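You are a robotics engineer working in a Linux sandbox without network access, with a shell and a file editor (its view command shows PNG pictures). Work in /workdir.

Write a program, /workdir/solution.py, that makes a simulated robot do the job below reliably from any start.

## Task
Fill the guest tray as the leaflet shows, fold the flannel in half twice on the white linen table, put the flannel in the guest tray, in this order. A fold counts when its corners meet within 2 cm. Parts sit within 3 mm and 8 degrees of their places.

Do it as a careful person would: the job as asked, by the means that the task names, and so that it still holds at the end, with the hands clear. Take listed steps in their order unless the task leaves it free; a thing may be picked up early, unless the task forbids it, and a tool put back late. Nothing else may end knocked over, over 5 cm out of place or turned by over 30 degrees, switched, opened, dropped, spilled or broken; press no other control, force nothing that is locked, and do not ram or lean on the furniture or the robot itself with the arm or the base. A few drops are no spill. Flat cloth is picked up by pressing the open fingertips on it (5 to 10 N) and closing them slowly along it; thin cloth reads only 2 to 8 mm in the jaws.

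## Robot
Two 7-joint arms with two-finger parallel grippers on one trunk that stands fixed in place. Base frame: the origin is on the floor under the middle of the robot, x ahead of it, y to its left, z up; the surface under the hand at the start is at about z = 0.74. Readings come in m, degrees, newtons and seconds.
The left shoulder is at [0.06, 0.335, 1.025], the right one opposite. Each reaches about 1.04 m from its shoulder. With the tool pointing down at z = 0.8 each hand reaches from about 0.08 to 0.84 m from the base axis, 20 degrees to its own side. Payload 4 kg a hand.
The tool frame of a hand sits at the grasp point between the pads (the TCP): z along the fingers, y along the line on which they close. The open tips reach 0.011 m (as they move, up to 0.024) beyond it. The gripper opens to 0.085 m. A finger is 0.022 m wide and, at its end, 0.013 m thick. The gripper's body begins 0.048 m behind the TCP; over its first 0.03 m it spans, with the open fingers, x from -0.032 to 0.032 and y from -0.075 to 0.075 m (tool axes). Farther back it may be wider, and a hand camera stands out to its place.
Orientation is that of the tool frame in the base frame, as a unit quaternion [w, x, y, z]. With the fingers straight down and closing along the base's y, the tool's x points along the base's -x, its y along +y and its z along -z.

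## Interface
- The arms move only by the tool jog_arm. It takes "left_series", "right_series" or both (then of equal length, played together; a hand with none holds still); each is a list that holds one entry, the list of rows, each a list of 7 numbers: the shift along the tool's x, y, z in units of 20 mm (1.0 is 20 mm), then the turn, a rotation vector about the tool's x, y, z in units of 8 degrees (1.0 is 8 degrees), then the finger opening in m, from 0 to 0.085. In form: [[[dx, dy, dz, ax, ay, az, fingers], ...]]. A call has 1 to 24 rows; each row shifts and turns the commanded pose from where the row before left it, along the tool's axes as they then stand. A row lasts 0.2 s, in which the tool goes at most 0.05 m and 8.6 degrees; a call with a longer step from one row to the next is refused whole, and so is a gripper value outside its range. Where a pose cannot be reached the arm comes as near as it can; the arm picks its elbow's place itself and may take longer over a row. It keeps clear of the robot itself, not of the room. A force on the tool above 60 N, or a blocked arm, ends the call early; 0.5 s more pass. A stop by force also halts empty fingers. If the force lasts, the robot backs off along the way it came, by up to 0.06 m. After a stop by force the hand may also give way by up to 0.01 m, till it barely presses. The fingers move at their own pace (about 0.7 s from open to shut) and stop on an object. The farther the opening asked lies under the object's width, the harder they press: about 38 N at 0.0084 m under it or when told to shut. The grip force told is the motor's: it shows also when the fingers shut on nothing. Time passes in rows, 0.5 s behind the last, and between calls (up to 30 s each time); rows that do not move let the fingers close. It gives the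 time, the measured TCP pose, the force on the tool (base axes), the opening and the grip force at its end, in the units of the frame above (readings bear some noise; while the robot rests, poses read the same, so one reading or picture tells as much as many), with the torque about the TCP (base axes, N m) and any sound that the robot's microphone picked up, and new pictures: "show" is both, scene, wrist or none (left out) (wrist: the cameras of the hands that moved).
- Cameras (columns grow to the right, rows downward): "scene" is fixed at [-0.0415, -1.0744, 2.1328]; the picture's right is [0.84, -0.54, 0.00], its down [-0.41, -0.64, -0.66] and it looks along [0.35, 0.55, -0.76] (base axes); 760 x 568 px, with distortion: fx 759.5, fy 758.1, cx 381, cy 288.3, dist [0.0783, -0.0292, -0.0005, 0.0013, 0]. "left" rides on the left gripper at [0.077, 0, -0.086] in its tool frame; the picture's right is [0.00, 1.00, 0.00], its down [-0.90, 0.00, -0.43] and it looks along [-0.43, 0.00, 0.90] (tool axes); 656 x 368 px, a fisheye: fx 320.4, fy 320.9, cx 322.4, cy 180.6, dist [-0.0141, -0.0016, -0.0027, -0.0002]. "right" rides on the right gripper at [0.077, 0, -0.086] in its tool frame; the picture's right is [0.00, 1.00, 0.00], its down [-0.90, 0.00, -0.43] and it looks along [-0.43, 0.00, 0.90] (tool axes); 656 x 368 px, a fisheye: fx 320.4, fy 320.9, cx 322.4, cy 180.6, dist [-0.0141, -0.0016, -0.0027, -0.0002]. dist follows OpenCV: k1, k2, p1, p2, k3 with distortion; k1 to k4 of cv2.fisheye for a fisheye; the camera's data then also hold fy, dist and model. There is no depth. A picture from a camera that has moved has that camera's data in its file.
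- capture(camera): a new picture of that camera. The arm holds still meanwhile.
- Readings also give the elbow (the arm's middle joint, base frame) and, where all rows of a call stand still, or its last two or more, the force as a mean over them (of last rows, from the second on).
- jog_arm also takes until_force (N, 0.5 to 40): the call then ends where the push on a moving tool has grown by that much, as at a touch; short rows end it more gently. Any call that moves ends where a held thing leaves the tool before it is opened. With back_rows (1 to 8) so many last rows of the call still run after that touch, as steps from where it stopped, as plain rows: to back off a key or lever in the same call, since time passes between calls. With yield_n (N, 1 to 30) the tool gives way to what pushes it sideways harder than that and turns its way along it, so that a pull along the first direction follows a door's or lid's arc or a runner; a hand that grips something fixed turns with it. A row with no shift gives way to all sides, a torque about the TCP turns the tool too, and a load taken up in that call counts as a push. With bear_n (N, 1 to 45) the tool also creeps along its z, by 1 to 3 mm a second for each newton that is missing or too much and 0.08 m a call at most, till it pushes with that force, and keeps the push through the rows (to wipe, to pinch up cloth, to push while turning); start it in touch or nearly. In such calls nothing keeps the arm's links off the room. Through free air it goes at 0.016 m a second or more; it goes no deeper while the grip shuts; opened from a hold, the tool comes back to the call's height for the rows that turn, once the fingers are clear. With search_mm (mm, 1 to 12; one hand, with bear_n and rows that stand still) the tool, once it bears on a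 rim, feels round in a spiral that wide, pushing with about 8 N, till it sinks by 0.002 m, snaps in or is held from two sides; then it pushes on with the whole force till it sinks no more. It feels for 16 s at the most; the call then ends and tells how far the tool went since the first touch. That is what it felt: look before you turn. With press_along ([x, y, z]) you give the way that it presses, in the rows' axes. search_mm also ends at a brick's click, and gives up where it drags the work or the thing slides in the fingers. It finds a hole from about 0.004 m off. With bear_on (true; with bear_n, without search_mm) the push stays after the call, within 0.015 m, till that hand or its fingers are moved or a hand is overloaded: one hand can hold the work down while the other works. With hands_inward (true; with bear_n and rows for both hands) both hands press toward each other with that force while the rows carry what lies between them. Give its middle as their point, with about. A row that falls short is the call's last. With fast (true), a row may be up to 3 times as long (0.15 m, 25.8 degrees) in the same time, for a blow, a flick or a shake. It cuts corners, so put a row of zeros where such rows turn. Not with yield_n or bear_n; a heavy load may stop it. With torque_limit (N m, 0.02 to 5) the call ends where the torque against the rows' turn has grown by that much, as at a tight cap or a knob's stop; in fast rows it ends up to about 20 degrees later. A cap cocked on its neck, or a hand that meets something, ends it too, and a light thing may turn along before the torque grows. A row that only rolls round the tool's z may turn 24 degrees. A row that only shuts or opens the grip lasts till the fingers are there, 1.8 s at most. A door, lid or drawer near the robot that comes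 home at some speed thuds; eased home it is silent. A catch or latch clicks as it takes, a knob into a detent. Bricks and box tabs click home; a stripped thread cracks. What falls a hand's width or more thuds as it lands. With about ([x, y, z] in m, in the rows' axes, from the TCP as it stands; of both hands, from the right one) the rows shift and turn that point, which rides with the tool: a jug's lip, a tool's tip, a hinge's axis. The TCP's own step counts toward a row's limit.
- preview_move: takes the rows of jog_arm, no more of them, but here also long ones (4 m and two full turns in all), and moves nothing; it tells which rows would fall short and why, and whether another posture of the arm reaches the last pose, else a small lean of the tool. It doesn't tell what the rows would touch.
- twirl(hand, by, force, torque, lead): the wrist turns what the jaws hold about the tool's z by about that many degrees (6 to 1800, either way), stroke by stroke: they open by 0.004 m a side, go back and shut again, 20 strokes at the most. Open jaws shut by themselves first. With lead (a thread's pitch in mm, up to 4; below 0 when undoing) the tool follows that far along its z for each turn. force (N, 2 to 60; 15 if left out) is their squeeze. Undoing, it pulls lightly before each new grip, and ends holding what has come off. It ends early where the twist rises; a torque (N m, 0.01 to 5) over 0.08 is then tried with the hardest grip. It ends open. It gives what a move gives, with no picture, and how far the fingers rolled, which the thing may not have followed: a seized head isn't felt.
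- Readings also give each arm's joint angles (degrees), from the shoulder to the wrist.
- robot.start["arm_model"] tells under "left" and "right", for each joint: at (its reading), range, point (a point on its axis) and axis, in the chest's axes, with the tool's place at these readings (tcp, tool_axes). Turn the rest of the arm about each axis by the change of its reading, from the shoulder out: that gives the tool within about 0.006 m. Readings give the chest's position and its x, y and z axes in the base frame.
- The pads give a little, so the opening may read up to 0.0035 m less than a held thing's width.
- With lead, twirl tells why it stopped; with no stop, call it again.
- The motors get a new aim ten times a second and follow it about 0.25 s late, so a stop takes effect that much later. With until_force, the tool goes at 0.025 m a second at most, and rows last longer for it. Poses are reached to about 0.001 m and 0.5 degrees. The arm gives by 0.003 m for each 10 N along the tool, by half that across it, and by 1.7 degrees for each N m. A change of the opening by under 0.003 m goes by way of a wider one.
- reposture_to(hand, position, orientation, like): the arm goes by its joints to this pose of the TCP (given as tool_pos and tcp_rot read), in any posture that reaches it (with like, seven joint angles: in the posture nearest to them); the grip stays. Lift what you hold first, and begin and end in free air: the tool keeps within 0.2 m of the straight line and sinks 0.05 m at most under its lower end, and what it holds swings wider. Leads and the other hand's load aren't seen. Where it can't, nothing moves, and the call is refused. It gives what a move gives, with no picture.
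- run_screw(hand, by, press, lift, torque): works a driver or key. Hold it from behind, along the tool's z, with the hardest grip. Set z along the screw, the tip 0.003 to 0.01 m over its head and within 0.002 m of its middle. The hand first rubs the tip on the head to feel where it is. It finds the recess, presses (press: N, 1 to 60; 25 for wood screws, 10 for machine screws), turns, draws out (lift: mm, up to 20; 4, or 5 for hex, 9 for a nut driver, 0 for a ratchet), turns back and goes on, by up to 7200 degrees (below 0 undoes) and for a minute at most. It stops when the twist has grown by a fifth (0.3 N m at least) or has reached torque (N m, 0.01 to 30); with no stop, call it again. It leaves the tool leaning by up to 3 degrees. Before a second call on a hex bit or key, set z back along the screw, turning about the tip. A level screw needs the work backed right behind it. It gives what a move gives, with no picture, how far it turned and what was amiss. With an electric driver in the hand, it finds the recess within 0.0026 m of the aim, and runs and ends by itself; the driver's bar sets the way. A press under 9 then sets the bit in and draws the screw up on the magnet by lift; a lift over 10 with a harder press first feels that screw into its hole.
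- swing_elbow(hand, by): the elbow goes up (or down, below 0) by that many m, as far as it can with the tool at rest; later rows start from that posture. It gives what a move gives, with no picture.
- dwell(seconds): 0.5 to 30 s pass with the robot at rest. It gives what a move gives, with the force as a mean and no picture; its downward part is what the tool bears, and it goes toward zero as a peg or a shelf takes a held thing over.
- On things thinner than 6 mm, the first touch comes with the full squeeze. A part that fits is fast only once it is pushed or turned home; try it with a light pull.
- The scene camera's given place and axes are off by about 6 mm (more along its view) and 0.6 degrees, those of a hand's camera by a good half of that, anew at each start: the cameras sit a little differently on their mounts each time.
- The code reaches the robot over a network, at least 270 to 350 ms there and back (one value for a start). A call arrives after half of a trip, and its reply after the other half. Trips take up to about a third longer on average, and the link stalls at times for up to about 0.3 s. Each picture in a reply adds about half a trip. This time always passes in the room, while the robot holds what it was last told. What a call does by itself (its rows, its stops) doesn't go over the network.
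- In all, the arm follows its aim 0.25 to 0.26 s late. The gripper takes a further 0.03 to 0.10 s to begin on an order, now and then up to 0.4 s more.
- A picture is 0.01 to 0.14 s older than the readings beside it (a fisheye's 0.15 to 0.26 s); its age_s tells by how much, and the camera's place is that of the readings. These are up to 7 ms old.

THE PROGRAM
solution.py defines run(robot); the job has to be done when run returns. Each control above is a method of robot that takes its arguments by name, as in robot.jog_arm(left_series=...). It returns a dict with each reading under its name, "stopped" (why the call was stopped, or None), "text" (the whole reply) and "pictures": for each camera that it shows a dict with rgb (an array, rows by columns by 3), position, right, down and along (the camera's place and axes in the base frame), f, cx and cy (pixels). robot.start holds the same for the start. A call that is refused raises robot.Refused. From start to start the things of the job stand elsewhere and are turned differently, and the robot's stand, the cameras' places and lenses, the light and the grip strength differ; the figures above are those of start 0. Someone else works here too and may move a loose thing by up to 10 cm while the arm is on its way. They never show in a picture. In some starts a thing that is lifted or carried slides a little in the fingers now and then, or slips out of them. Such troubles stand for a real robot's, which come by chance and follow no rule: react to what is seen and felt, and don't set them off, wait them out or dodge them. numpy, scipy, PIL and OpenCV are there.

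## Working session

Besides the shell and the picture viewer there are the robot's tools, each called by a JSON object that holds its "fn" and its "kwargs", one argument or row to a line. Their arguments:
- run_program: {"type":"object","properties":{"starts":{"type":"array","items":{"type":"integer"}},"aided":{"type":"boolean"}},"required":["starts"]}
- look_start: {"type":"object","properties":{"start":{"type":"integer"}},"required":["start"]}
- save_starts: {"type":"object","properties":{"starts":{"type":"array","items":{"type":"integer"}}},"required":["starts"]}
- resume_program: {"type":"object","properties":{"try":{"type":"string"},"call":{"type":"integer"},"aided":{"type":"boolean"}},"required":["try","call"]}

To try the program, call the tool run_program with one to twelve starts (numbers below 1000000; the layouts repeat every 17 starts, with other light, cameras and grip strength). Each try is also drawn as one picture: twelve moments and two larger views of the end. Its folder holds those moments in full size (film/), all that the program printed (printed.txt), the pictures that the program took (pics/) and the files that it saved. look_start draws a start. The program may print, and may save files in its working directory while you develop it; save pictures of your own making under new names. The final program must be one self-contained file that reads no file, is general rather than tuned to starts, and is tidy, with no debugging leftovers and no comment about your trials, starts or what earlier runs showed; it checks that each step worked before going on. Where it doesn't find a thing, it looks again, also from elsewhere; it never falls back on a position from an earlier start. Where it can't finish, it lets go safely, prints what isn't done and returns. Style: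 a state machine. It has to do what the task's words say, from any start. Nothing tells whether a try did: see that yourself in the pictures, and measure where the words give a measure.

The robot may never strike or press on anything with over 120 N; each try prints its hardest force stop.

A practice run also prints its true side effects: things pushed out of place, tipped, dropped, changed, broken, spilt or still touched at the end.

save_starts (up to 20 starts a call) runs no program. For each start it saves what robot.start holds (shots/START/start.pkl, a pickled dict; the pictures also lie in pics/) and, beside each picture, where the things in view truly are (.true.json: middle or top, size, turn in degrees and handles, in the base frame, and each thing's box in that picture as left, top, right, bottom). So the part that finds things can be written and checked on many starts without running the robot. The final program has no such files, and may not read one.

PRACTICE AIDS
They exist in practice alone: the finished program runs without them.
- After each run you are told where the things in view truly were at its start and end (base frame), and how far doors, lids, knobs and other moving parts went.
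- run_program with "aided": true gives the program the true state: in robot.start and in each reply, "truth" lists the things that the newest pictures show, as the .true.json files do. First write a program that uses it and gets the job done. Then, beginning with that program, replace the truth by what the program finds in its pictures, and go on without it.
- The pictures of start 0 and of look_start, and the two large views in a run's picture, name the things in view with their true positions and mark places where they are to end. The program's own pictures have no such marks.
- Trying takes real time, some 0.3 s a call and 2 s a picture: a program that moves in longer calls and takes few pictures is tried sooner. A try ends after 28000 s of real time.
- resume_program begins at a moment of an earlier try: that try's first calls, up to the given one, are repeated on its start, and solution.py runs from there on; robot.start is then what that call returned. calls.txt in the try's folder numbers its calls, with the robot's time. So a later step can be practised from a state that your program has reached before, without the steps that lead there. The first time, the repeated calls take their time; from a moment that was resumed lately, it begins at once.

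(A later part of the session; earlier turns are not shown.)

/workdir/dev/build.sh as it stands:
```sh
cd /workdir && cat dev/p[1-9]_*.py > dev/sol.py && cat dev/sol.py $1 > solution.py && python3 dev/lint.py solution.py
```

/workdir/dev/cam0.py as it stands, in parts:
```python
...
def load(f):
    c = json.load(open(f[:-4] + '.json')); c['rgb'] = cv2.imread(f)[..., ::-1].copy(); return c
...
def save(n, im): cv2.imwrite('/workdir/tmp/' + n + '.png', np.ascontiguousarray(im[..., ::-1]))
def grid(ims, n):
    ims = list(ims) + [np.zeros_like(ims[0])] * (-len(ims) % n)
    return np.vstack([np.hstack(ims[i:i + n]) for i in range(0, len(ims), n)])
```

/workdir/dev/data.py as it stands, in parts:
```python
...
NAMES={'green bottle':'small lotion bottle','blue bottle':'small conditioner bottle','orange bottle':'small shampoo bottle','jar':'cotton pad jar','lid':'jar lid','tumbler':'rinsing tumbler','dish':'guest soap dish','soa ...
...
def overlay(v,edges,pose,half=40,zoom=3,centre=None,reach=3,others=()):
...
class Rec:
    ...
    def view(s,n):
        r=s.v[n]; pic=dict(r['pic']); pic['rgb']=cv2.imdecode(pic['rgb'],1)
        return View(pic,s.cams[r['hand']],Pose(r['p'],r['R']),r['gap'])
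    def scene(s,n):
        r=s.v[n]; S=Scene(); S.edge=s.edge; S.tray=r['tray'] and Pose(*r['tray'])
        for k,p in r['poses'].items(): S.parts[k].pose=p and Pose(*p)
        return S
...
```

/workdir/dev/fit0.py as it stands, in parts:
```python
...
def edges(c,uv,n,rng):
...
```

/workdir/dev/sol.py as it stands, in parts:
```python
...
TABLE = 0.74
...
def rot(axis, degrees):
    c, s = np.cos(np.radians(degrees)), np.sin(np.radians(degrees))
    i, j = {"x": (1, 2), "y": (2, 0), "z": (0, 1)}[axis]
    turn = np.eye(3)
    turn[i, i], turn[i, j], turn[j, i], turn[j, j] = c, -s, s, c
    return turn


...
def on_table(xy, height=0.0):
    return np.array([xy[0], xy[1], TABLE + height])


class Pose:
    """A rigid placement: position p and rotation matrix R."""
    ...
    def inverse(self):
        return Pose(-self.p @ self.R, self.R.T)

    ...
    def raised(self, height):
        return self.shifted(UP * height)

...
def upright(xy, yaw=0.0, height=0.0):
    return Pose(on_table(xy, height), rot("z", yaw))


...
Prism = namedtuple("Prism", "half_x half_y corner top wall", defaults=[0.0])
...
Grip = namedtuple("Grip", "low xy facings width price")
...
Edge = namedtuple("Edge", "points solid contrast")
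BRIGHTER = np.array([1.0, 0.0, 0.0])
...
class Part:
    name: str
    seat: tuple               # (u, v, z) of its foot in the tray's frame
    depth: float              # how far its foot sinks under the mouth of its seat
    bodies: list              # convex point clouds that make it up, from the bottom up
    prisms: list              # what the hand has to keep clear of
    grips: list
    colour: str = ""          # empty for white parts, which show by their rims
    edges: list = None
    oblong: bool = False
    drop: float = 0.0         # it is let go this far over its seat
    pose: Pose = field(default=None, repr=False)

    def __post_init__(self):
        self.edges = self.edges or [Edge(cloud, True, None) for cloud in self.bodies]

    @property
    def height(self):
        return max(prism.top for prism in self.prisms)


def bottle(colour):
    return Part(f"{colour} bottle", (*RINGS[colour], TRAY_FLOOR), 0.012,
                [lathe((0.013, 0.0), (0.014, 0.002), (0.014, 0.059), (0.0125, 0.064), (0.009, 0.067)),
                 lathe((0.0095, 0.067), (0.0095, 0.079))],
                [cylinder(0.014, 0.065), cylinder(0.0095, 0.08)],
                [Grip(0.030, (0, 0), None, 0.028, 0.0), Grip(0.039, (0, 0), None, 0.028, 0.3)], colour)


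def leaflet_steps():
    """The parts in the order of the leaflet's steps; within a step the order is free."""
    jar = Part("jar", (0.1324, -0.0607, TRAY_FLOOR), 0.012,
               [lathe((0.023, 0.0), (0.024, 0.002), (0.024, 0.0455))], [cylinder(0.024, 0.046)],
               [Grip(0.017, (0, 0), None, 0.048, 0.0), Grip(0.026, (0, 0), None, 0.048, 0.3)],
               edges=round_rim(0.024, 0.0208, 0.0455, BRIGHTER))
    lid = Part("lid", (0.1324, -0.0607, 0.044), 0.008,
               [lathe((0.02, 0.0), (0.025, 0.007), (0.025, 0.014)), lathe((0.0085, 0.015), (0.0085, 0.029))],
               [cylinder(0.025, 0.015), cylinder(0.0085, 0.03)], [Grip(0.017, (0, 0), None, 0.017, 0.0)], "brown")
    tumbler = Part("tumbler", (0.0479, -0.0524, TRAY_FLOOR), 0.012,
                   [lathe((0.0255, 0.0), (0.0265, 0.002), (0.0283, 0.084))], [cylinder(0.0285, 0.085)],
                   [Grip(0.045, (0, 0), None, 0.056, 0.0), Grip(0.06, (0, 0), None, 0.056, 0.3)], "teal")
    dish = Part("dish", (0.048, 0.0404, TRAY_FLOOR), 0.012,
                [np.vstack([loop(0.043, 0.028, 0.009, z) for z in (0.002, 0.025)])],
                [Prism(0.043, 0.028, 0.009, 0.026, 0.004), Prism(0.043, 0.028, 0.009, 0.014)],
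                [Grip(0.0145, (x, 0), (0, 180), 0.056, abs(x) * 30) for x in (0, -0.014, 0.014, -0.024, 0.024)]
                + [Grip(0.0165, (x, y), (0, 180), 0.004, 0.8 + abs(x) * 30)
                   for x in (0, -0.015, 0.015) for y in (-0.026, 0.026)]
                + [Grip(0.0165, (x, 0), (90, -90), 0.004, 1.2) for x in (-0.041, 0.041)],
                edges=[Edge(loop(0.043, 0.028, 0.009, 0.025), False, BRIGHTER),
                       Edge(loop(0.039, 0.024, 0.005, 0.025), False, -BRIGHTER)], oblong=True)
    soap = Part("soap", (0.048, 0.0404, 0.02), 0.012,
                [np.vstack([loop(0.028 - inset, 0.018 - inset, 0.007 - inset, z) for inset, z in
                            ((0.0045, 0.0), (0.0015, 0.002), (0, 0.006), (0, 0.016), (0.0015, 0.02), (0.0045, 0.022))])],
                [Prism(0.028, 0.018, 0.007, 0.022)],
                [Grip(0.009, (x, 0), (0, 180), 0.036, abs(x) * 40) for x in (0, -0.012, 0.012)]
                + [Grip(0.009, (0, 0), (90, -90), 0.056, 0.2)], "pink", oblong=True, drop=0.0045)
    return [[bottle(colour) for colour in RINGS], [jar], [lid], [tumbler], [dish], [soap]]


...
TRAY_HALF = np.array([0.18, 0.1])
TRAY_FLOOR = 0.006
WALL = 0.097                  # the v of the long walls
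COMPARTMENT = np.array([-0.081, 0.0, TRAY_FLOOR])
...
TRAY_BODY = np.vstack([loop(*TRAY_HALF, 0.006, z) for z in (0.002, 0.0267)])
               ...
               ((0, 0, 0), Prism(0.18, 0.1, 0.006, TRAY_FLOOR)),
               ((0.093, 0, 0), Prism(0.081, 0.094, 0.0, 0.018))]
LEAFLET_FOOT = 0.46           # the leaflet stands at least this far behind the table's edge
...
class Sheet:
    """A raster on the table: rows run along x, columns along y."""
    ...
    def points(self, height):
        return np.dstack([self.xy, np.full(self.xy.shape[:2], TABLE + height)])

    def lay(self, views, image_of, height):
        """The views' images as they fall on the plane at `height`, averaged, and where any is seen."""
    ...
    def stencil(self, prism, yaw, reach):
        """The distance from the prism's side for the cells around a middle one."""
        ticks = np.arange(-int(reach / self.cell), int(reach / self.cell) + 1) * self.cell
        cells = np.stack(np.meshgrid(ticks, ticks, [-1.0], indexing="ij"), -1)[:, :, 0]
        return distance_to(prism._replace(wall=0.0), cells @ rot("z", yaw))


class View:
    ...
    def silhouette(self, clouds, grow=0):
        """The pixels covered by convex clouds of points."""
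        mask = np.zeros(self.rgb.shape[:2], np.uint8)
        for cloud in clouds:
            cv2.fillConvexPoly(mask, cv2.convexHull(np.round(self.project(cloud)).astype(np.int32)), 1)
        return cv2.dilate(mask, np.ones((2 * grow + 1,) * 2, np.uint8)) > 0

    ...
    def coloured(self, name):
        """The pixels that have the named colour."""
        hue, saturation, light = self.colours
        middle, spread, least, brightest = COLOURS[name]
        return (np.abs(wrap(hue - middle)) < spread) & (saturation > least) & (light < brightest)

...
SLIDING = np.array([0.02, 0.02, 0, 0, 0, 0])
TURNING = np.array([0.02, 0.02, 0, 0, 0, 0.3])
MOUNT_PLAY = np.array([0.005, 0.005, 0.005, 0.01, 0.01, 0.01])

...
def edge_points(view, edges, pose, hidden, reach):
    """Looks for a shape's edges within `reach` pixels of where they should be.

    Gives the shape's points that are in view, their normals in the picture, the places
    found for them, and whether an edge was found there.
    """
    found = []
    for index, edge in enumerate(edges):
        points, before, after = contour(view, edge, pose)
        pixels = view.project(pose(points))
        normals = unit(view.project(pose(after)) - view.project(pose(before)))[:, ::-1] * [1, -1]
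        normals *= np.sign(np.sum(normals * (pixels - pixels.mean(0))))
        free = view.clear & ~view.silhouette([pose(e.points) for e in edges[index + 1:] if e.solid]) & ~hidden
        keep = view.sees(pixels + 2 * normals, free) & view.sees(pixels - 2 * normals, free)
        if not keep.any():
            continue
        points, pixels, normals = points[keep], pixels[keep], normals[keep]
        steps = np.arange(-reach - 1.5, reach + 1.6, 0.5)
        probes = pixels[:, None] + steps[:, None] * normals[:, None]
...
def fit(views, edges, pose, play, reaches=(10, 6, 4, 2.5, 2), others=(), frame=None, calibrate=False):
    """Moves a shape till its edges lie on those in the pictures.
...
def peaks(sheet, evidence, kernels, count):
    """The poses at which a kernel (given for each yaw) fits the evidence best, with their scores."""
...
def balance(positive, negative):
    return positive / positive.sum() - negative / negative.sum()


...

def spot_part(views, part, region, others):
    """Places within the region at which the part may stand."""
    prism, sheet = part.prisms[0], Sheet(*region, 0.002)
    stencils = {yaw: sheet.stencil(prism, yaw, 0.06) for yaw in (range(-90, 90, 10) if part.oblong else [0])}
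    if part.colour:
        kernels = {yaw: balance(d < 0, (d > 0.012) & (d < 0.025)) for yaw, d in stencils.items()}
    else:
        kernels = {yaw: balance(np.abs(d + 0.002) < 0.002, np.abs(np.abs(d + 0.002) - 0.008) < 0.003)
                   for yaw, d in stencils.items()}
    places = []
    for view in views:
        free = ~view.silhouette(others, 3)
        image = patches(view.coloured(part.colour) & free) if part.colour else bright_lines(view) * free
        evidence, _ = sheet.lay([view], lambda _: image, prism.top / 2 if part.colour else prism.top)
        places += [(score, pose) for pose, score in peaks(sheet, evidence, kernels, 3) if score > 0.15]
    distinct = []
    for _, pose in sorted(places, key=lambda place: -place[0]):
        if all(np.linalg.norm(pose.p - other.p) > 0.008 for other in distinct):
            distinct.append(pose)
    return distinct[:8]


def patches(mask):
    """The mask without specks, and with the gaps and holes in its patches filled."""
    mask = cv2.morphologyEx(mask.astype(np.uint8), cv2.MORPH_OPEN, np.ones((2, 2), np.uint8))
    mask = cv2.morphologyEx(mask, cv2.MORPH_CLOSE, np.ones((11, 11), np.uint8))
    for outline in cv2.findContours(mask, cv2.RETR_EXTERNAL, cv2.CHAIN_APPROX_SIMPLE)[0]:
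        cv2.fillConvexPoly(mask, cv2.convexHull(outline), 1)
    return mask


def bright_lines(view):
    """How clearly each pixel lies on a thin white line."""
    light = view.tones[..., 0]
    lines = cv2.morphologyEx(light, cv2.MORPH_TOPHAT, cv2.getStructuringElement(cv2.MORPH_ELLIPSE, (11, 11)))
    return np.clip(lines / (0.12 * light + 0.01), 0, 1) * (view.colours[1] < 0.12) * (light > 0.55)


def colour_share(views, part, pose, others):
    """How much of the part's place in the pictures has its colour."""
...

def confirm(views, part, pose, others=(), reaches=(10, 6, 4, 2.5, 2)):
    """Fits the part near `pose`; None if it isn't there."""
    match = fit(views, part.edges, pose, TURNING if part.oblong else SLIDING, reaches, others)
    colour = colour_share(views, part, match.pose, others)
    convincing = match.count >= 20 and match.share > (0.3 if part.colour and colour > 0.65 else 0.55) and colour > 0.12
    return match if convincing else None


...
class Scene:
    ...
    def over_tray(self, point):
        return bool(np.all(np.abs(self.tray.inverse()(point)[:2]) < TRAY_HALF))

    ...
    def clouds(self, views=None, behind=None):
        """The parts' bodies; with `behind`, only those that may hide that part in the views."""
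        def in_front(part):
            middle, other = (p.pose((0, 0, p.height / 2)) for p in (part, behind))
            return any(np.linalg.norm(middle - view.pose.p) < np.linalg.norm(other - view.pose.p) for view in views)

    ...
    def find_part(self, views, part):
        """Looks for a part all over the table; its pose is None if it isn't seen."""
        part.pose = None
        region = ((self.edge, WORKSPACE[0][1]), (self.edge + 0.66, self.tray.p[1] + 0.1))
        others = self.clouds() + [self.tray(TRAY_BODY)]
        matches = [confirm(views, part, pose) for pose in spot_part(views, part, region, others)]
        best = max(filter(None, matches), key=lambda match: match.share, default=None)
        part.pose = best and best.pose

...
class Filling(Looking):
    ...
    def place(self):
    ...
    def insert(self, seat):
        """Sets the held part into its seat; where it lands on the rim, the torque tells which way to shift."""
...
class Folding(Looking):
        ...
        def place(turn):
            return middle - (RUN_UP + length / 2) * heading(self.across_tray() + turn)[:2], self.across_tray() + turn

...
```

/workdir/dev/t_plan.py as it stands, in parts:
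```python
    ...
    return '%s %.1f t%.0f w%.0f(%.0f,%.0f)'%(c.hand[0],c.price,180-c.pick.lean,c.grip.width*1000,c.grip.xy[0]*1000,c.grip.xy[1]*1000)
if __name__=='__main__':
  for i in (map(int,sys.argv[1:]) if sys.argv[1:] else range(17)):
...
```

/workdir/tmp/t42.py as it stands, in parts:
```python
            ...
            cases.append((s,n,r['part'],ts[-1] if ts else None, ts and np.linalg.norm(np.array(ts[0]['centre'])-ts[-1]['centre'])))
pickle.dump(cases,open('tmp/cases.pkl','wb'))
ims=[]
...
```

View /workdir/tmp/a.png

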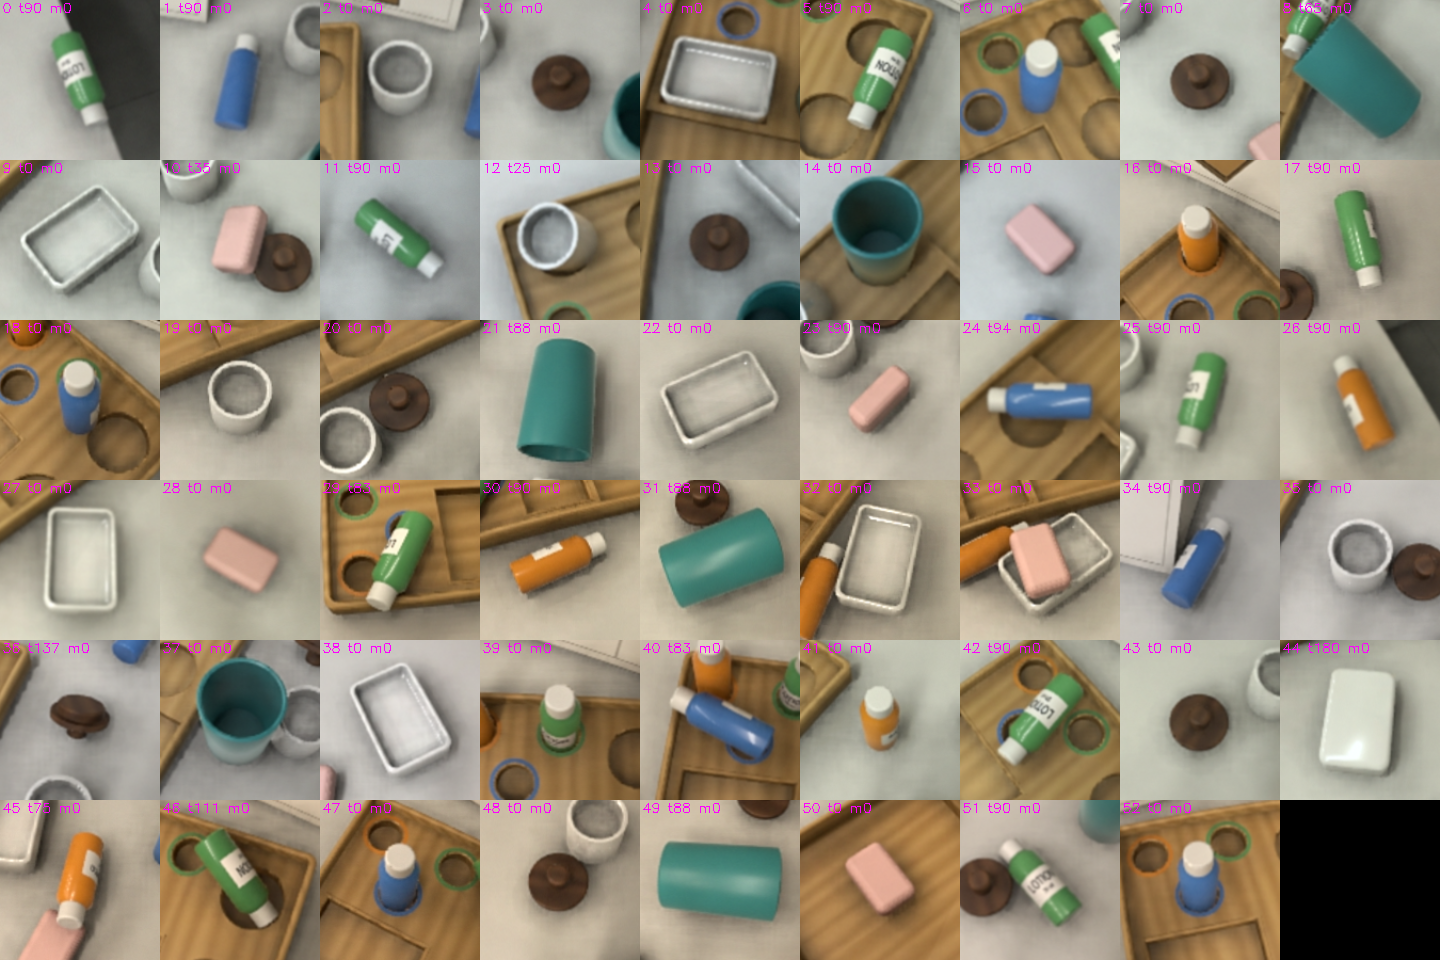

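```bash
cd /workdir; cat > tmp/t43.py <<'E'
import sys; sys.path.insert(0,'dev')
from data import *
for s in (34,35,36,37,39,40,41,42,43,45,47,49):
    R=Rec('053',s); out=[]
    for n in (0,4,9):
        v=R.view(n); S=R.scene(11); h,sa,l=v.colours
        def st(m):
            m=m&v.clear
            return '%3.0f s%.2f-%.2f l%.2f-%.2f'%(np.median(h[m]),*np.percentile(sa[m],[20,95]),*np.percentile(l[m],[5,80])) if m.sum()>30 else '-'
        er=lambda m:cv2.erode(m.astype(np.uint8),np.ones((5,5),np.uint8))>0
        tr={t['name']:t for t in R.v[n]['truth']}
        o=[]
        for nm in ('orange bottle','lid'):
            t=tr.get(NAMES[nm]); p=S.parts[nm]
            if t: P=upright(t['centre']); o.append(st(er(v.silhouette([P(p.bodies[0])])&~v.silhouette([P(c) for c in p.bodies[1:]])&(sa>.15))))
            else: o.append('-')
        if n!=9 or o[0]!='-': print(s,n,'wood',st(er(v.silhouette([S.tray(TRAY_BODY)]))),'| orange',o[0],'| lid',o[1])
E
python3 tmp/t43.py; for f in runs/052_*/log.txt runs/053_*/log.txt runs/037_*/log.txt; do awk '/ PLACE /{if(n)print n; n=0; p=1} / CHOOSE /{if(p&&n)print n; n=0;p=0} p&&/call/&&/, [4-9]\.[0-9]\] T/{n++}' $f; done | sort | uniq -c
```

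```text
34 0 wood  61 s0.43-0.60 l0.33-0.73 | orange - | lid -
34 4 wood  61 s0.44-0.63 l0.29-0.79 | orange  54 s0.54-0.73 l0.46-0.75 | lid  48 s0.40-0.46 l0.23-0.28
35 0 wood  63 s0.43-0.53 l0.32-0.80 | orange  55 s0.67-0.91 l0.40-0.51 | lid  47 s0.29-0.37 l0.28-0.36
35 4 wood  62 s0.44-0.62 l0.32-0.76 | orange  55 s0.57-0.96 l0.40-0.46 | lid  47 s0.31-0.38 l0.30-0.37
36 0 wood  62 s0.40-0.53 l0.41-0.78 | orange  56 s0.64-0.90 l0.68-0.75 | lid  48 s0.40-0.47 l0.20-0.29
36 4 wood  62 s0.42-0.55 l0.31-0.77 | orange  57 s0.59-0.98 l0.42-0.62 | lid  46 s0.33-0.37 l0.28-0.36
36 9 wood  62 s0.43-0.58 l0.36-0.69 | orange  57 s0.75-1.09 l0.42-0.59 | lid -
37 0 wood  62 s0.44-0.61 l0.35-0.76 | orange  58 s0.77-1.05 l0.43-0.63 | lid  50 s0.46-0.52 l0.19-0.25
37 4 wood  62 s0.45-0.67 l0.31-0.80 | orange  54 s0.60-0.94 l0.42-0.62 | lid  48 s0.36-0.46 l0.26-0.31
37 9 wood  62 s0.47-0.63 l0.35-0.69 | orange  58 s0.90-1.14 l0.40-0.47 | lid -151 s0.63-0.83 l0.20-0.28
39 0 wood  62 s0.43-0.56 l0.41-0.74 | orange - | lid -
39 4 wood  63 s0.43-0.57 l0.39-0.77 | orange - | lid  49 s0.44-0.50 l0.24-0.33
39 9 wood  62 s0.46-0.60 l0.38-0.71 | orange  58 s0.75-1.07 l0.52-0.65 | lid  50 s0.46-0.56 l0.27-0.30
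40 0 wood  62 s0.46-0.61 l0.39-0.74 | orange - | lid  49 s0.43-0.51 l0.25-0.32
40 4 wood  62 s0.48-0.65 l0.31-0.74 | orange - | lid  49 s0.45-0.50 l0.26-0.31
41 0 wood  63 s0.41-0.53 l0.34-0.81 | orange - | lid  44 s0.22-0.31 l0.33-0.43
41 4 wood  63 s0.41-0.60 l0.32-0.78 | orange  54 s0.48-0.79 l0.42-0.49 | lid  46 s0.31-0.37 l0.29-0.37
42 0 wood  61 s0.41-0.60 l0.39-0.77 | orange - | lid -
42 4 wood  61 s0.47-0.67 l0.32-0.77 | orange  56 s0.70-0.97 l0.41-0.52 | lid -
43 0 wood  64 s0.42-0.54 l0.39-0.79 | orange  57 s0.74-0.99 l0.45-0.67 | lid  48 s0.35-0.42 l0.27-0.35
43 4 wood  64 s0.44-0.62 l0.32-0.75 | orange  55 s0.42-0.87 l0.47-0.68 | lid  48 s0.36-0.42 l0.27-0.35
    134 1
     12 2Traceback (most recent call last):
  File "/workdir/tmp/t43.py", line 6, in <module>
    v=R.view(n); S=R.scene(11); h,sa,l=v.colours
                   ~~~~~~~^^^^
  File "/workdir/dev/data.py", line 37, in scene
    r=s.v[n]; S=Scene(); S.edge=s.edge; S.tray=r['tray'] and Pose(*r['tray'])
      ~~~^^^
IndexError: list index out of range
```

```bash
cd /workdir; python3 - <<'E'
p='dev/p1_geometry.py'; s=open(p).read()
s=s.replace('''    grips: list
    colour: str = ""          # empty for white parts, which show by their rims
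''','''    grips: list
    rests: tuple              # the turns about its x in which it can come to rest
    colour: str = ""          # empty for white parts, which show by their rims
''')
s=s.replace('''    def __post_init__(self):
        self.edges = self.edges or [Edge(cloud, True, None) for cloud in self.bodies]

    @property
    def height(self):
        return max(prism.top for prism in self.prisms)
''','''    def __post_init__(self):
        self.edges = self.edges or [Edge(cloud, True, None) for cloud in self.bodies]
        self.cloud = np.vstack(self.bodies)
        self.middle = np.array([0.0, 0.0, self.prisms[0].top / 2])

    def edges_at(self, pose):
        """A white part that has fallen over shows by its outline and the inner side of its rim."""
        return self.edges if self.colour or pose.lean < 45 else [Edge(self.bodies[0], True, BRIGHTER), self.edges[1]]

    def foot(self, pose):
        """The z of its lowest point."""
        return pose(self.cloud)[:, 2].min()

    def resting(self, xy, R, height=0.0):
        """The pose with the rotation R in which it has its middle over xy and rests at `height` over the table."""
        pose = Pose(on_table(xy) - R @ self.middle, R)
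        return pose.raised(TABLE + height - self.foot(pose))
''')
s=s.replace('''Grip(0.039, (0, 0), None, 0.028, 0.3)], colour)''','''Grip(0.039, (0, 0), None, 0.028, 0.3)], (0, 90), colour)''')
s=s.replace('''Grip(0.026, (0, 0), None, 0.048, 0.3)],
''','''Grip(0.026, (0, 0), None, 0.048, 0.3)], (0, 90, 180),
''')
s=s.replace('''[Grip(0.017, (0, 0), None, 0.017, 0.0)], "brown")''','''[Grip(0.017, (0, 0), None, 0.017, 0.0)],
               (0, 137, 180), "brown")''')
s=s.replace('''Grip(0.06, (0, 0), None, 0.056, 0.3)], "teal")''','''Grip(0.06, (0, 0), None, 0.056, 0.3)], (0, 89, 180), "teal")''')
s=s.replace('''for x in (-0.041, 0.041)],
''','''for x in (-0.041, 0.041)], (0, 90, 180),
''')
s=s.replace('''+ [Grip(0.009, (0, 0), (90, -90), 0.056, 0.2)], "pink", oblong=True, drop=0.0045)''','''+ [Grip(0.009, (0, 0), (90, -90), 0.056, 0.2), Grip(0.014, (0, 0), (0, 180), 0.036, 2.0)],
                (0, 90), "pink", oblong=True, drop=0.0045)''')
s=s.replace('''TRAY_FLOOR = 0.006
''','''TRAY_FLOOR, TRAY_DECK = 0.006, 0.018
''').replace("Prism(0.081, 0.094, 0.0, 0.018)","Prism(0.081, 0.094, 0.0, TRAY_DECK)")
open(p,'w').write(s)

p='dev/p4_fit.py'; s=open(p).read()
s=s.replace('''MOUNT_PLAY =''','''TUMBLING = np.array([0.02, 0.02, 0.01, 0.3, 0.3, 0.3])
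MOUNT_PLAY =''')
s=s.replace('''    for index, edge in enumerate(edges):
        points, before''','''    for index, edge in enumerate(edges):
        if not edge.solid and pose.inverse()(view.pose.p)[2] < edge.points[0, 2] + 0.04:
            continue
        points, before''')
a=s.index('def spot_part'); b=s.index('def patches')
s=s[:a]+'''def spot_part(views, part, rest, height, region, others):
    """Scores and poses within the region for the part as it rests at `height`, turned by `rest` about its x."""
    sheet, turn = Sheet(*region, 0.002), rot("x", rest)
    half = np.ptp(part.bodies[0] @ turn.T, axis=0) / 2
    prism = Prism(*half[:2], 0.004 if rest % 180 else part.prisms[0].corner, 0.0)
    stencils = {yaw: sheet.stencil(prism, yaw, 0.07) for yaw in (range(-90, 90, 10) if part.oblong or rest % 180 else [0])}
    level = part.resting((0, 0), turn, height)(part.middle)[2] - TABLE
    if part.colour:
        kernels = {yaw: balance(d < 0, (d > 0.012) & (d < 0.025)) for yaw, d in stencils.items()}
    elif rest:
        kernels = {yaw: balance(np.abs(d + 0.004) < 0.003, np.abs(d - 0.005) < 0.003) for yaw, d in stencils.items()}
    else:
        level += half[2]
        kernels = {yaw: balance(np.abs(d + 0.002) < 0.002, np.abs(np.abs(d + 0.002) - 0.008) < 0.003)
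                   for yaw, d in stencils.items()}

    def traces(view):
        free = ~view.silhouette(others, 3)
        return patches(view.coloured(part.colour) & free) if part.colour else white_ridges(view, 41 if rest else 11) * free

    return [(score, part.resting(pose.p, pose.R @ turn, height))
            for pose, score in peaks(sheet, sheet.lay(views, traces, level)[0], kernels, 3) if score > 0.15]


def distinct(spots, spacing):
    """The poses of the best spots, without those that lie within `spacing` of a better one."""
    poses = []
    for _, pose in sorted(spots, key=first_of, reverse=True):
        if all(np.linalg.norm(pose.p - other.p) > spacing for other in poses):
            poses.append(pose)
    return poses


'''+s[b:]
s=s.replace('''def bright_lines(view):
    """How clearly each pixel lies on a thin white line."""
    light = view.tones[..., 0]
    lines = cv2.morphologyEx(light, cv2.MORPH_TOPHAT, cv2.getStructuringElement(cv2.MORPH_ELLIPSE, (11, 11)))
''','''def white_ridges(view, width):
    """How clearly each pixel lies on something white that is less than `width` pixels wide."""
    light = view.tones[..., 0]
    lines = cv2.morphologyEx(light, cv2.MORPH_TOPHAT, cv2.getStructuringElement(cv2.MORPH_ELLIPSE, (width, width)))
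''')
s=s.replace('''def confirm(views, part, pose, others=(), reaches=(10, 6, 4, 2.5, 2)):
    """Fits the part near `pose`; None if it isn't there."""
    match = fit(views, part.edges, pose, TURNING if part.oblong else SLIDING, reaches, others)
''','''def confirm(views, part, pose, others=(), play=None):
    """Fits the part near `pose`, by default at the same height and lean; None if it isn't there."""
    if play is None:
        play = TURNING if part.oblong or pose.lean > 1 else SLIDING
    match = fit(views, part.edges_at(pose), pose, play, others=others, frame=Pose(pose(part.middle)))
''')
open(p,'w').write(s)

p='dev/p6_scene.py'; s=open(p).read()
s=s.replace("p.pose((0, 0, p.height / 2))","p.pose(p.middle)")
s=s.replace('''        matches = [confirm(views, part, pose) for pose in spot_part(views, part, region, others)]
''','''        spots = [spot for view in views for spot in spot_part([view], part, 0, 0.0, region, others)]
        matches = [confirm(views, part, pose) for pose in distinct(spots, 0.008)[:8]]
''')
open(p,'w').write(s)
E
sh dev/build.sh; cat > tmp/t44.py <<'E'
import sys; sys.path.insert(0,'dev')
from data import *
import sol
from multiprocessing import Pool
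cases=pickle.load(open('tmp/cases.pkl','rb'))
def setup(i):
    s,n,name,t,_=cases[i]; R=Rec('053',s); S=R.scene(n+1); vs=[R.view(n+k) for k in (1,2,3)]
    tr={t['name']:t for k in range(n+4) for t in (R.v[k]['truth'] or [])}
    for k,p in S.parts.items():
        if k!=name and p.pose is not None and p.pose.p[0]<1.5:
            q=tr[NAMES[k]]
            p.pose=None if q['tilt']>5 else upright(q['centre'],q['yaw'] if p.oblong else 0,q['foot_top_z'][0]-TABLE)
        else: p.pose=None
    return R,S,vs,S.parts[name],t
def one(i):
    R,S,vs,part,t=setup(i); rng=np.random.default_rng(i); place=np.array(t['centre'])+rng.normal(0,.012,3); t0=time.process_time()
    res=[]; region=(place[:2]-.07,place[:2]+.07); others=S.clouds()
    for rest in part.rests:
        for h in ((0,TRAY_DECK) if S.over_tray(place) else (0,)):
            for sc,pose in spot_part(vs,part,rest,h,region,others)[:2]:
                for flip in ((0,180) if rest%180 else (0,)):
                    P=part.resting(pose(part.middle),rot('z',flip)@pose.R,h)
                    m=fit(vs,part.edges_at(P),P,TUMBLING,(12,8,6,4,2.5,2),others,Pose(P(part.middle)))
                    res.append((m.share,colour_share(vs,part,m.pose,others),m.count,sc,rest,m.pose))
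    res.sort(key=lambda r:-r[0])
    def err(P):
        c=P(part.cloud); c=P((0,0,max(p.top for p in part.prisms)/2)); return np.linalg.norm(c-t['centre'])*1e3, P.lean-t['tilt']
    txt='%2d %-7s t%3d %.0fs '%(i,part.name[:7],t['tilt'],time.process_time()-t0)+' | '.join('%.2f c%.2f n%d k%.2f r%d e%.0f,%.0f'%(*r[:5],*err(r[5])) for r in res[:3])
    im=overlay(vs[1],part.edges_at(res[0][5]),res[0][5],64,1.25) if res else np.zeros((160,160,3),np.uint8)
    cv2.putText(im,str(i),(2,12),0,.45,(255,0,255),1)
    return txt,im
if __name__=='__main__':
    out=Pool(8).map(one,range(len(cases)))
    for t,_ in out: print(t)
    save('a',grid([o[1] for o in out],9))
E
nproc; time python3 tmp/t44.py
```

```text
2
 0 green b t 90 1s 0.69 c0.66 n246 k0.92 r90 e1,-2 | 0.61 c0.65 n248 k0.92 r90 e16,-6 | 0.47 c0.35 n244 k0.45 r90 e30,-1
 1 blue bo t 90 1s 0.68 c0.95 n247 k0.99 r90 e2,-7 | 0.52 c0.95 n248 k0.99 r90 e16,-10 | 0.39 c0.63 n234 k0.47 r90 e8,-24
 2 jar     t  0 1s 0.88 c0.98 n342 k0.89 r0 e1,2 | 0.31 c0.97 n217 k0.45 r90 e4,91 | 0.31 c0.97 n218 k0.45 r90 e5,89
 3 lid     t  0 1s 0.74 c0.89 n233 k0.88 r180 e10,170 | 0.73 c0.88 n236 k0.96 r0 e2,3 | 0.73 c0.87 n235 k0.81 r137 e8,165
 4 dish    t  0 2s 0.92 c0.94 n578 k0.32 r0 e1,1 | 0.91 c0.94 n578 k0.49 r0 e1,1 | 0.68 c0.94 n310 k0.25 r180 e2,179
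 5 green b t 90 2s 0.84 c0.57 n269 k0.84 r90 e2,-2 | 0.83 c0.57 n269 k0.83 r90 e2,-3 | 0.65 c0.56 n271 k0.84 r90 e16,-3
 6 blue bo t  0 2s 0.90 c0.72 n210 k0.86 r0 e1,0 | 0.90 c0.71 n210 k0.77 r0 e1,0 | 0.37 c0.10 n247 k0.39 r90 e73,107
 7 lid     t  0 1s 0.85 c0.85 n242 k0.97 r0 e2,3 | 0.77 c0.85 n236 k0.86 r180 e10,173 | 0.74 c0.85 n236 k0.80 r137 e10,174
 8 tumbler t 65 1s 0.76 c0.91 n339 k0.91 r89 e2,-1 | 0.59 c0.91 n337 k0.91 r89 e4,53 | 0.30 c0.65 n339 k0.55 r89 e30,38
 9 dish    t  0 1s 0.89 c1.00 n573 k0.62 r0 e1,1 | 0.42 c1.00 n371 k0.33 r90 e39,92 | 0.39 c1.00 n288 k0.23 r180 e18,169
10 soap    t 35 1s 0.70 c0.94 n142 k0.95 r0 e4,-30 | 0.59 c0.95 n144 k1.00 r90 e14,69 | 0.57 c0.95 n143 k1.00 r90 e14,41
11 green b t 90 1s 0.61 c0.78 n251 k0.97 r90 e1,-0 | 0.50 c0.78 n249 k0.97 r90 e16,-7 | 0.33 c0.70 n185 k0.73 r0 e23,-86
12 jar     t 25 2s 0.87 c0.83 n225 k0.43 r180 e2,130 | 0.85 c0.84 n328 k0.42 r0 e1,-1 | 0.84 c0.84 n328 k0.46 r0 e1,-1
13 lid     t  0 1s 0.76 c0.70 n241 k0.94 r0 e2,2 | 0.69 c0.72 n235 k0.83 r180 e10,173 | 0.66 c0.72 n235 k0.76 r137 e10,169
14 tumbler t  0 2s 0.84 c0.47 n297 k0.73 r0 e1,0 | 0.54 c0.46 n295 k0.48 r0 e9,14 | 0.53 c0.46 n297 k0.71 r180 e4,179
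15 soap    t  0 1s 0.78 c0.93 n191 k0.98 r0 e0,7 | 0.38 c0.95 n171 k0.99 r90 e4,95 | 0.37 c0.95 n171 k0.99 r90 e3,84
16 orange  t  0 1s 0.43 c0.89 n260 k0.64 r90 e29,87 | 0.42 c0.89 n259 k0.62 r90 e30,89 | 0.35 c0.86 n254 k0.64 r90 e41,104
17 green b t 90 1s 0.66 c0.89 n250 k0.98 r90 e1,-1 | 0.54 c0.87 n249 k0.98 r90 e15,-1 | 0.32 c0.50 n249 k0.46 r90 e29,4
18 blue bo t  0 1s 0.91 c0.70 n208 k0.89 r0 e1,0 | 0.89 c0.69 n209 k0.92 r0 e1,0 | 0.44 c0.13 n173 k0.50 r0 e67,11
19 jar     t  0 1s 0.96 c0.99 n335 k0.76 r0 e1,1 | 0.88 c0.99 n205 k0.36 r180 e3,180 | 0.33 c0.99 n254 k0.34 r90 e2,89
20 lid     t  0 1s 0.87 c0.85 n223 k0.97 r0 e1,2 | 0.75 c0.85 n219 k0.90 r180 e9,175 | 0.68 c0.85 n220 k0.82 r137 e9,173
21 tumbler t 88 1s 0.85 c0.92 n307 k0.94 r89 e2,-1 | 0.65 c0.92 n307 k0.94 r89 e2,3 | 0.64 c0.82 n250 k0.53 r89 e24,0
22 dish    t  0 1s 0.90 c1.00 n570 k0.61 r0 e1,1 | 0.79 c1.00 n306 k0.35 r180 e1,179 | 0.45 c0.99 n566 k0.23 r0 e21,1
23 soap    t 90 1s 0.87 c0.93 n179 k0.99 r90 e1,-3 | 0.86 c0.93 n179 k0.99 r90 e1,3 | 0.54 c0.78 n188 k0.84 r0 e7,-41
24 blue bo t 94 1s 0.85 c0.79 n266 k0.85 r90 e1,-1 | 0.83 c0.79 n266 k0.95 r90 e1,-1 | 0.64 c0.80 n267 k0.85 r90 e15,-9
25 green b t 90 1s 0.64 c0.74 n254 k0.98 r90 e2,-5 | 0.47 c0.71 n251 k0.98 r90 e13,3 | 0.30 c0.62 n209 k0.78 r0 e40,-85
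26 orange  t 90 1s 0.60 c0.82 n253 k0.97 r90 e16,-5 | 0.32 c0.45 n249 k0.45 r90 e48,2 | 0.29 c0.66 n193 k0.84 r0 e28,-82
27 dish    t  0 1s 0.92 c1.00 n581 k0.61 r0 e1,1 | 0.80 c1.00 n312 k0.26 r180 e2,177 | 0.56 c1.00 n265 k0.36 r90 e15,102
28 soap    t  0 1s 0.95 c0.97 n194 k0.99 r0 e1,2 | 0.72 c0.97 n186 k1.00 r90 e2,127 | 0.70 c0.97 n186 k1.00 r90 e2,52
29 green b t 83 2s 0.85 c0.72 n268 k0.92 r90 e1,1 | 0.68 c0.70 n266 k0.92 r90 e14,12 | 0.46 c0.65 n257 k0.79 r90 e15,19
30 orange  t 90 1s 0.41 c0.99 n240 k0.70 r90 e77,1 | 0.41 c0.78 n249 k0.69 r90 e65,0 | 0.40 c0.95 n233 k0.70 r90 e84,1
31 tumbler t 88 1s 0.78 c0.93 n315 k0.95 r89 e1,-2 | 0.57 c0.93 n314 k0.95 r89 e2,10 | 0.37 c0.70 n317 k0.56 r89 e26,-0
32 dish    t  0 1s 0.88 c0.99 n573 k0.72 r0 e0,1 | 0.76 c0.99 n308 k0.26 r180 e1,178 | 0.45 c0.99 n566 k0.29 r0 e20,1
33 soap    t  0 0s 
34 blue bo t 90 1s 0.71 c0.84 n250 k0.98 r90 e1,0 | 0.53 c0.84 n251 k0.98 r90 e15,-8 | 0.37 c0.59 n256 k0.48 r90 e35,3
35 jar     t  0 1s 0.92 c0.99 n302 k0.60 r0 e0,1 | 0.79 c0.99 n171 k0.41 r180 e3,178 | 0.36 c0.99 n203 k0.37 r90 e3,91
36 lid     t137 1s 0.65 c0.89 n216 k0.76 r180 e2,-5 | 0.63 c0.90 n214 k0.71 r137 e2,-6 | 0.40 c0.66 n246 k0.81 r0 e5,-122
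37 tumbler t  0 1s 0.89 c0.68 n230 k0.59 r0 e1,0 | 0.53 c0.67 n228 k0.57 r180 e5,178 | 0.34 c0.46 n278 k0.44 r89 e16,88
38 dish    t  0 1s 0.95 c1.00 n569 k0.71 r0 e1,0 | 0.45 c1.00 n281 k0.38 r90 e16,89 | 0.45 c1.00 n350 k0.38 r90 e15,93
39 green b t  0 1s 0.78 c0.54 n216 k0.89 r0 e2,2 | 0.77 c0.54 n216 k0.93 r0 e2,2 | 0.31 c0.15 n270 k0.37 r90 e28,89
40 blue bo t 83 2s 0.67 c0.83 n233 k0.96 r90 e1,-3 | 0.61 c0.82 n233 k0.96 r90 e1,-2 | 0.52 c0.83 n240 k0.96 r90 e18,14
41 orange  t  0 1s 0.91 c0.67 n202 k0.94 r0 e1,0 | 0.36 c0.82 n197 k0.87 r0 e70,5 | 0.28 c0.68 n238 k0.83 r90 e69,65
42 green b t 90 2s 0.83 c0.55 n266 k0.71 r90 e1,-3 | 0.82 c0.55 n267 k0.69 r90 e1,-3 | 0.64 c0.54 n263 k0.69 r90 e15,-2
43 lid     t  0 1s 0.87 c0.89 n237 k0.97 r0 e2,2 | 0.82 c0.89 n233 k0.82 r137 e9,169 | 0.81 c0.89 n233 k0.89 r180 e9,173
44 dish    t180 1s 0.66 c1.00 n302 k0.21 r180 e3,-1 | 0.50 c1.00 n258 k0.28 r90 e17,-79 | 0.24 c1.00 n364 k0.28 r90 e28,-85
45 orange  t 75 1s 0.84 c0.77 n185 k0.89 r90 e1,-2 | 0.58 c0.74 n223 k0.89 r90 e16,27 | 0.32 c0.39 n255 k0.41 r90 e33,13
46 green b t111 2s 0.85 c0.56 n268 k0.87 r90 e2,-1 | 0.84 c0.56 n270 k0.84 r90 e1,-1 | 0.68 c0.57 n274 k0.84 r90 e17,-39
47 blue bo t  0 1s 0.65 c0.86 n205 k0.99 r0 e3,4 | 0.63 c0.85 n212 k1.00 r0 e3,4 | 0.35 c0.32 n253 k0.57 r90 e36,91
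48 lid     t  0 1s 0.83 c0.91 n223 k0.98 r0 e2,3 | 0.79 c0.91 n218 k0.81 r137 e9,170 | 0.75 c0.92 n215 k0.89 r180 e10,175
49 tumbler t 88 1s 0.77 c0.91 n333 k0.94 r89 e1,0 | 0.59 c0.91 n335 k0.94 r89 e2,8 | 0.43 c0.67 n332 k0.55 r89 e30,-0
50 soap    t  0 1s 0.70 c0.89 n195 k0.95 r0 e3,21 | 0.67 c0.89 n195 k0.93 r0 e3,21 | 0.66 c0.87 n195 k1.00 r90 e9,123
51 green b t 90 1s 0.62 c0.59 n215 k0.58 r90 e3,-1 | 0.58 c0.60 n229 k0.58 r90 e15,-5 | 0.32 c0.47 n174 k0.76 r0 e27,-83
52 blue bo t  0 1s 0.61 c0.88 n219 k0.99 r0 e3,5 | 0.60 c0.89 n216 k1.00 r0 e3,5 | 0.37 c0.25 n293 k0.43 r90 e26,71
real	0m32.775s
user	0m59.665s
sys	0m4.920s
```

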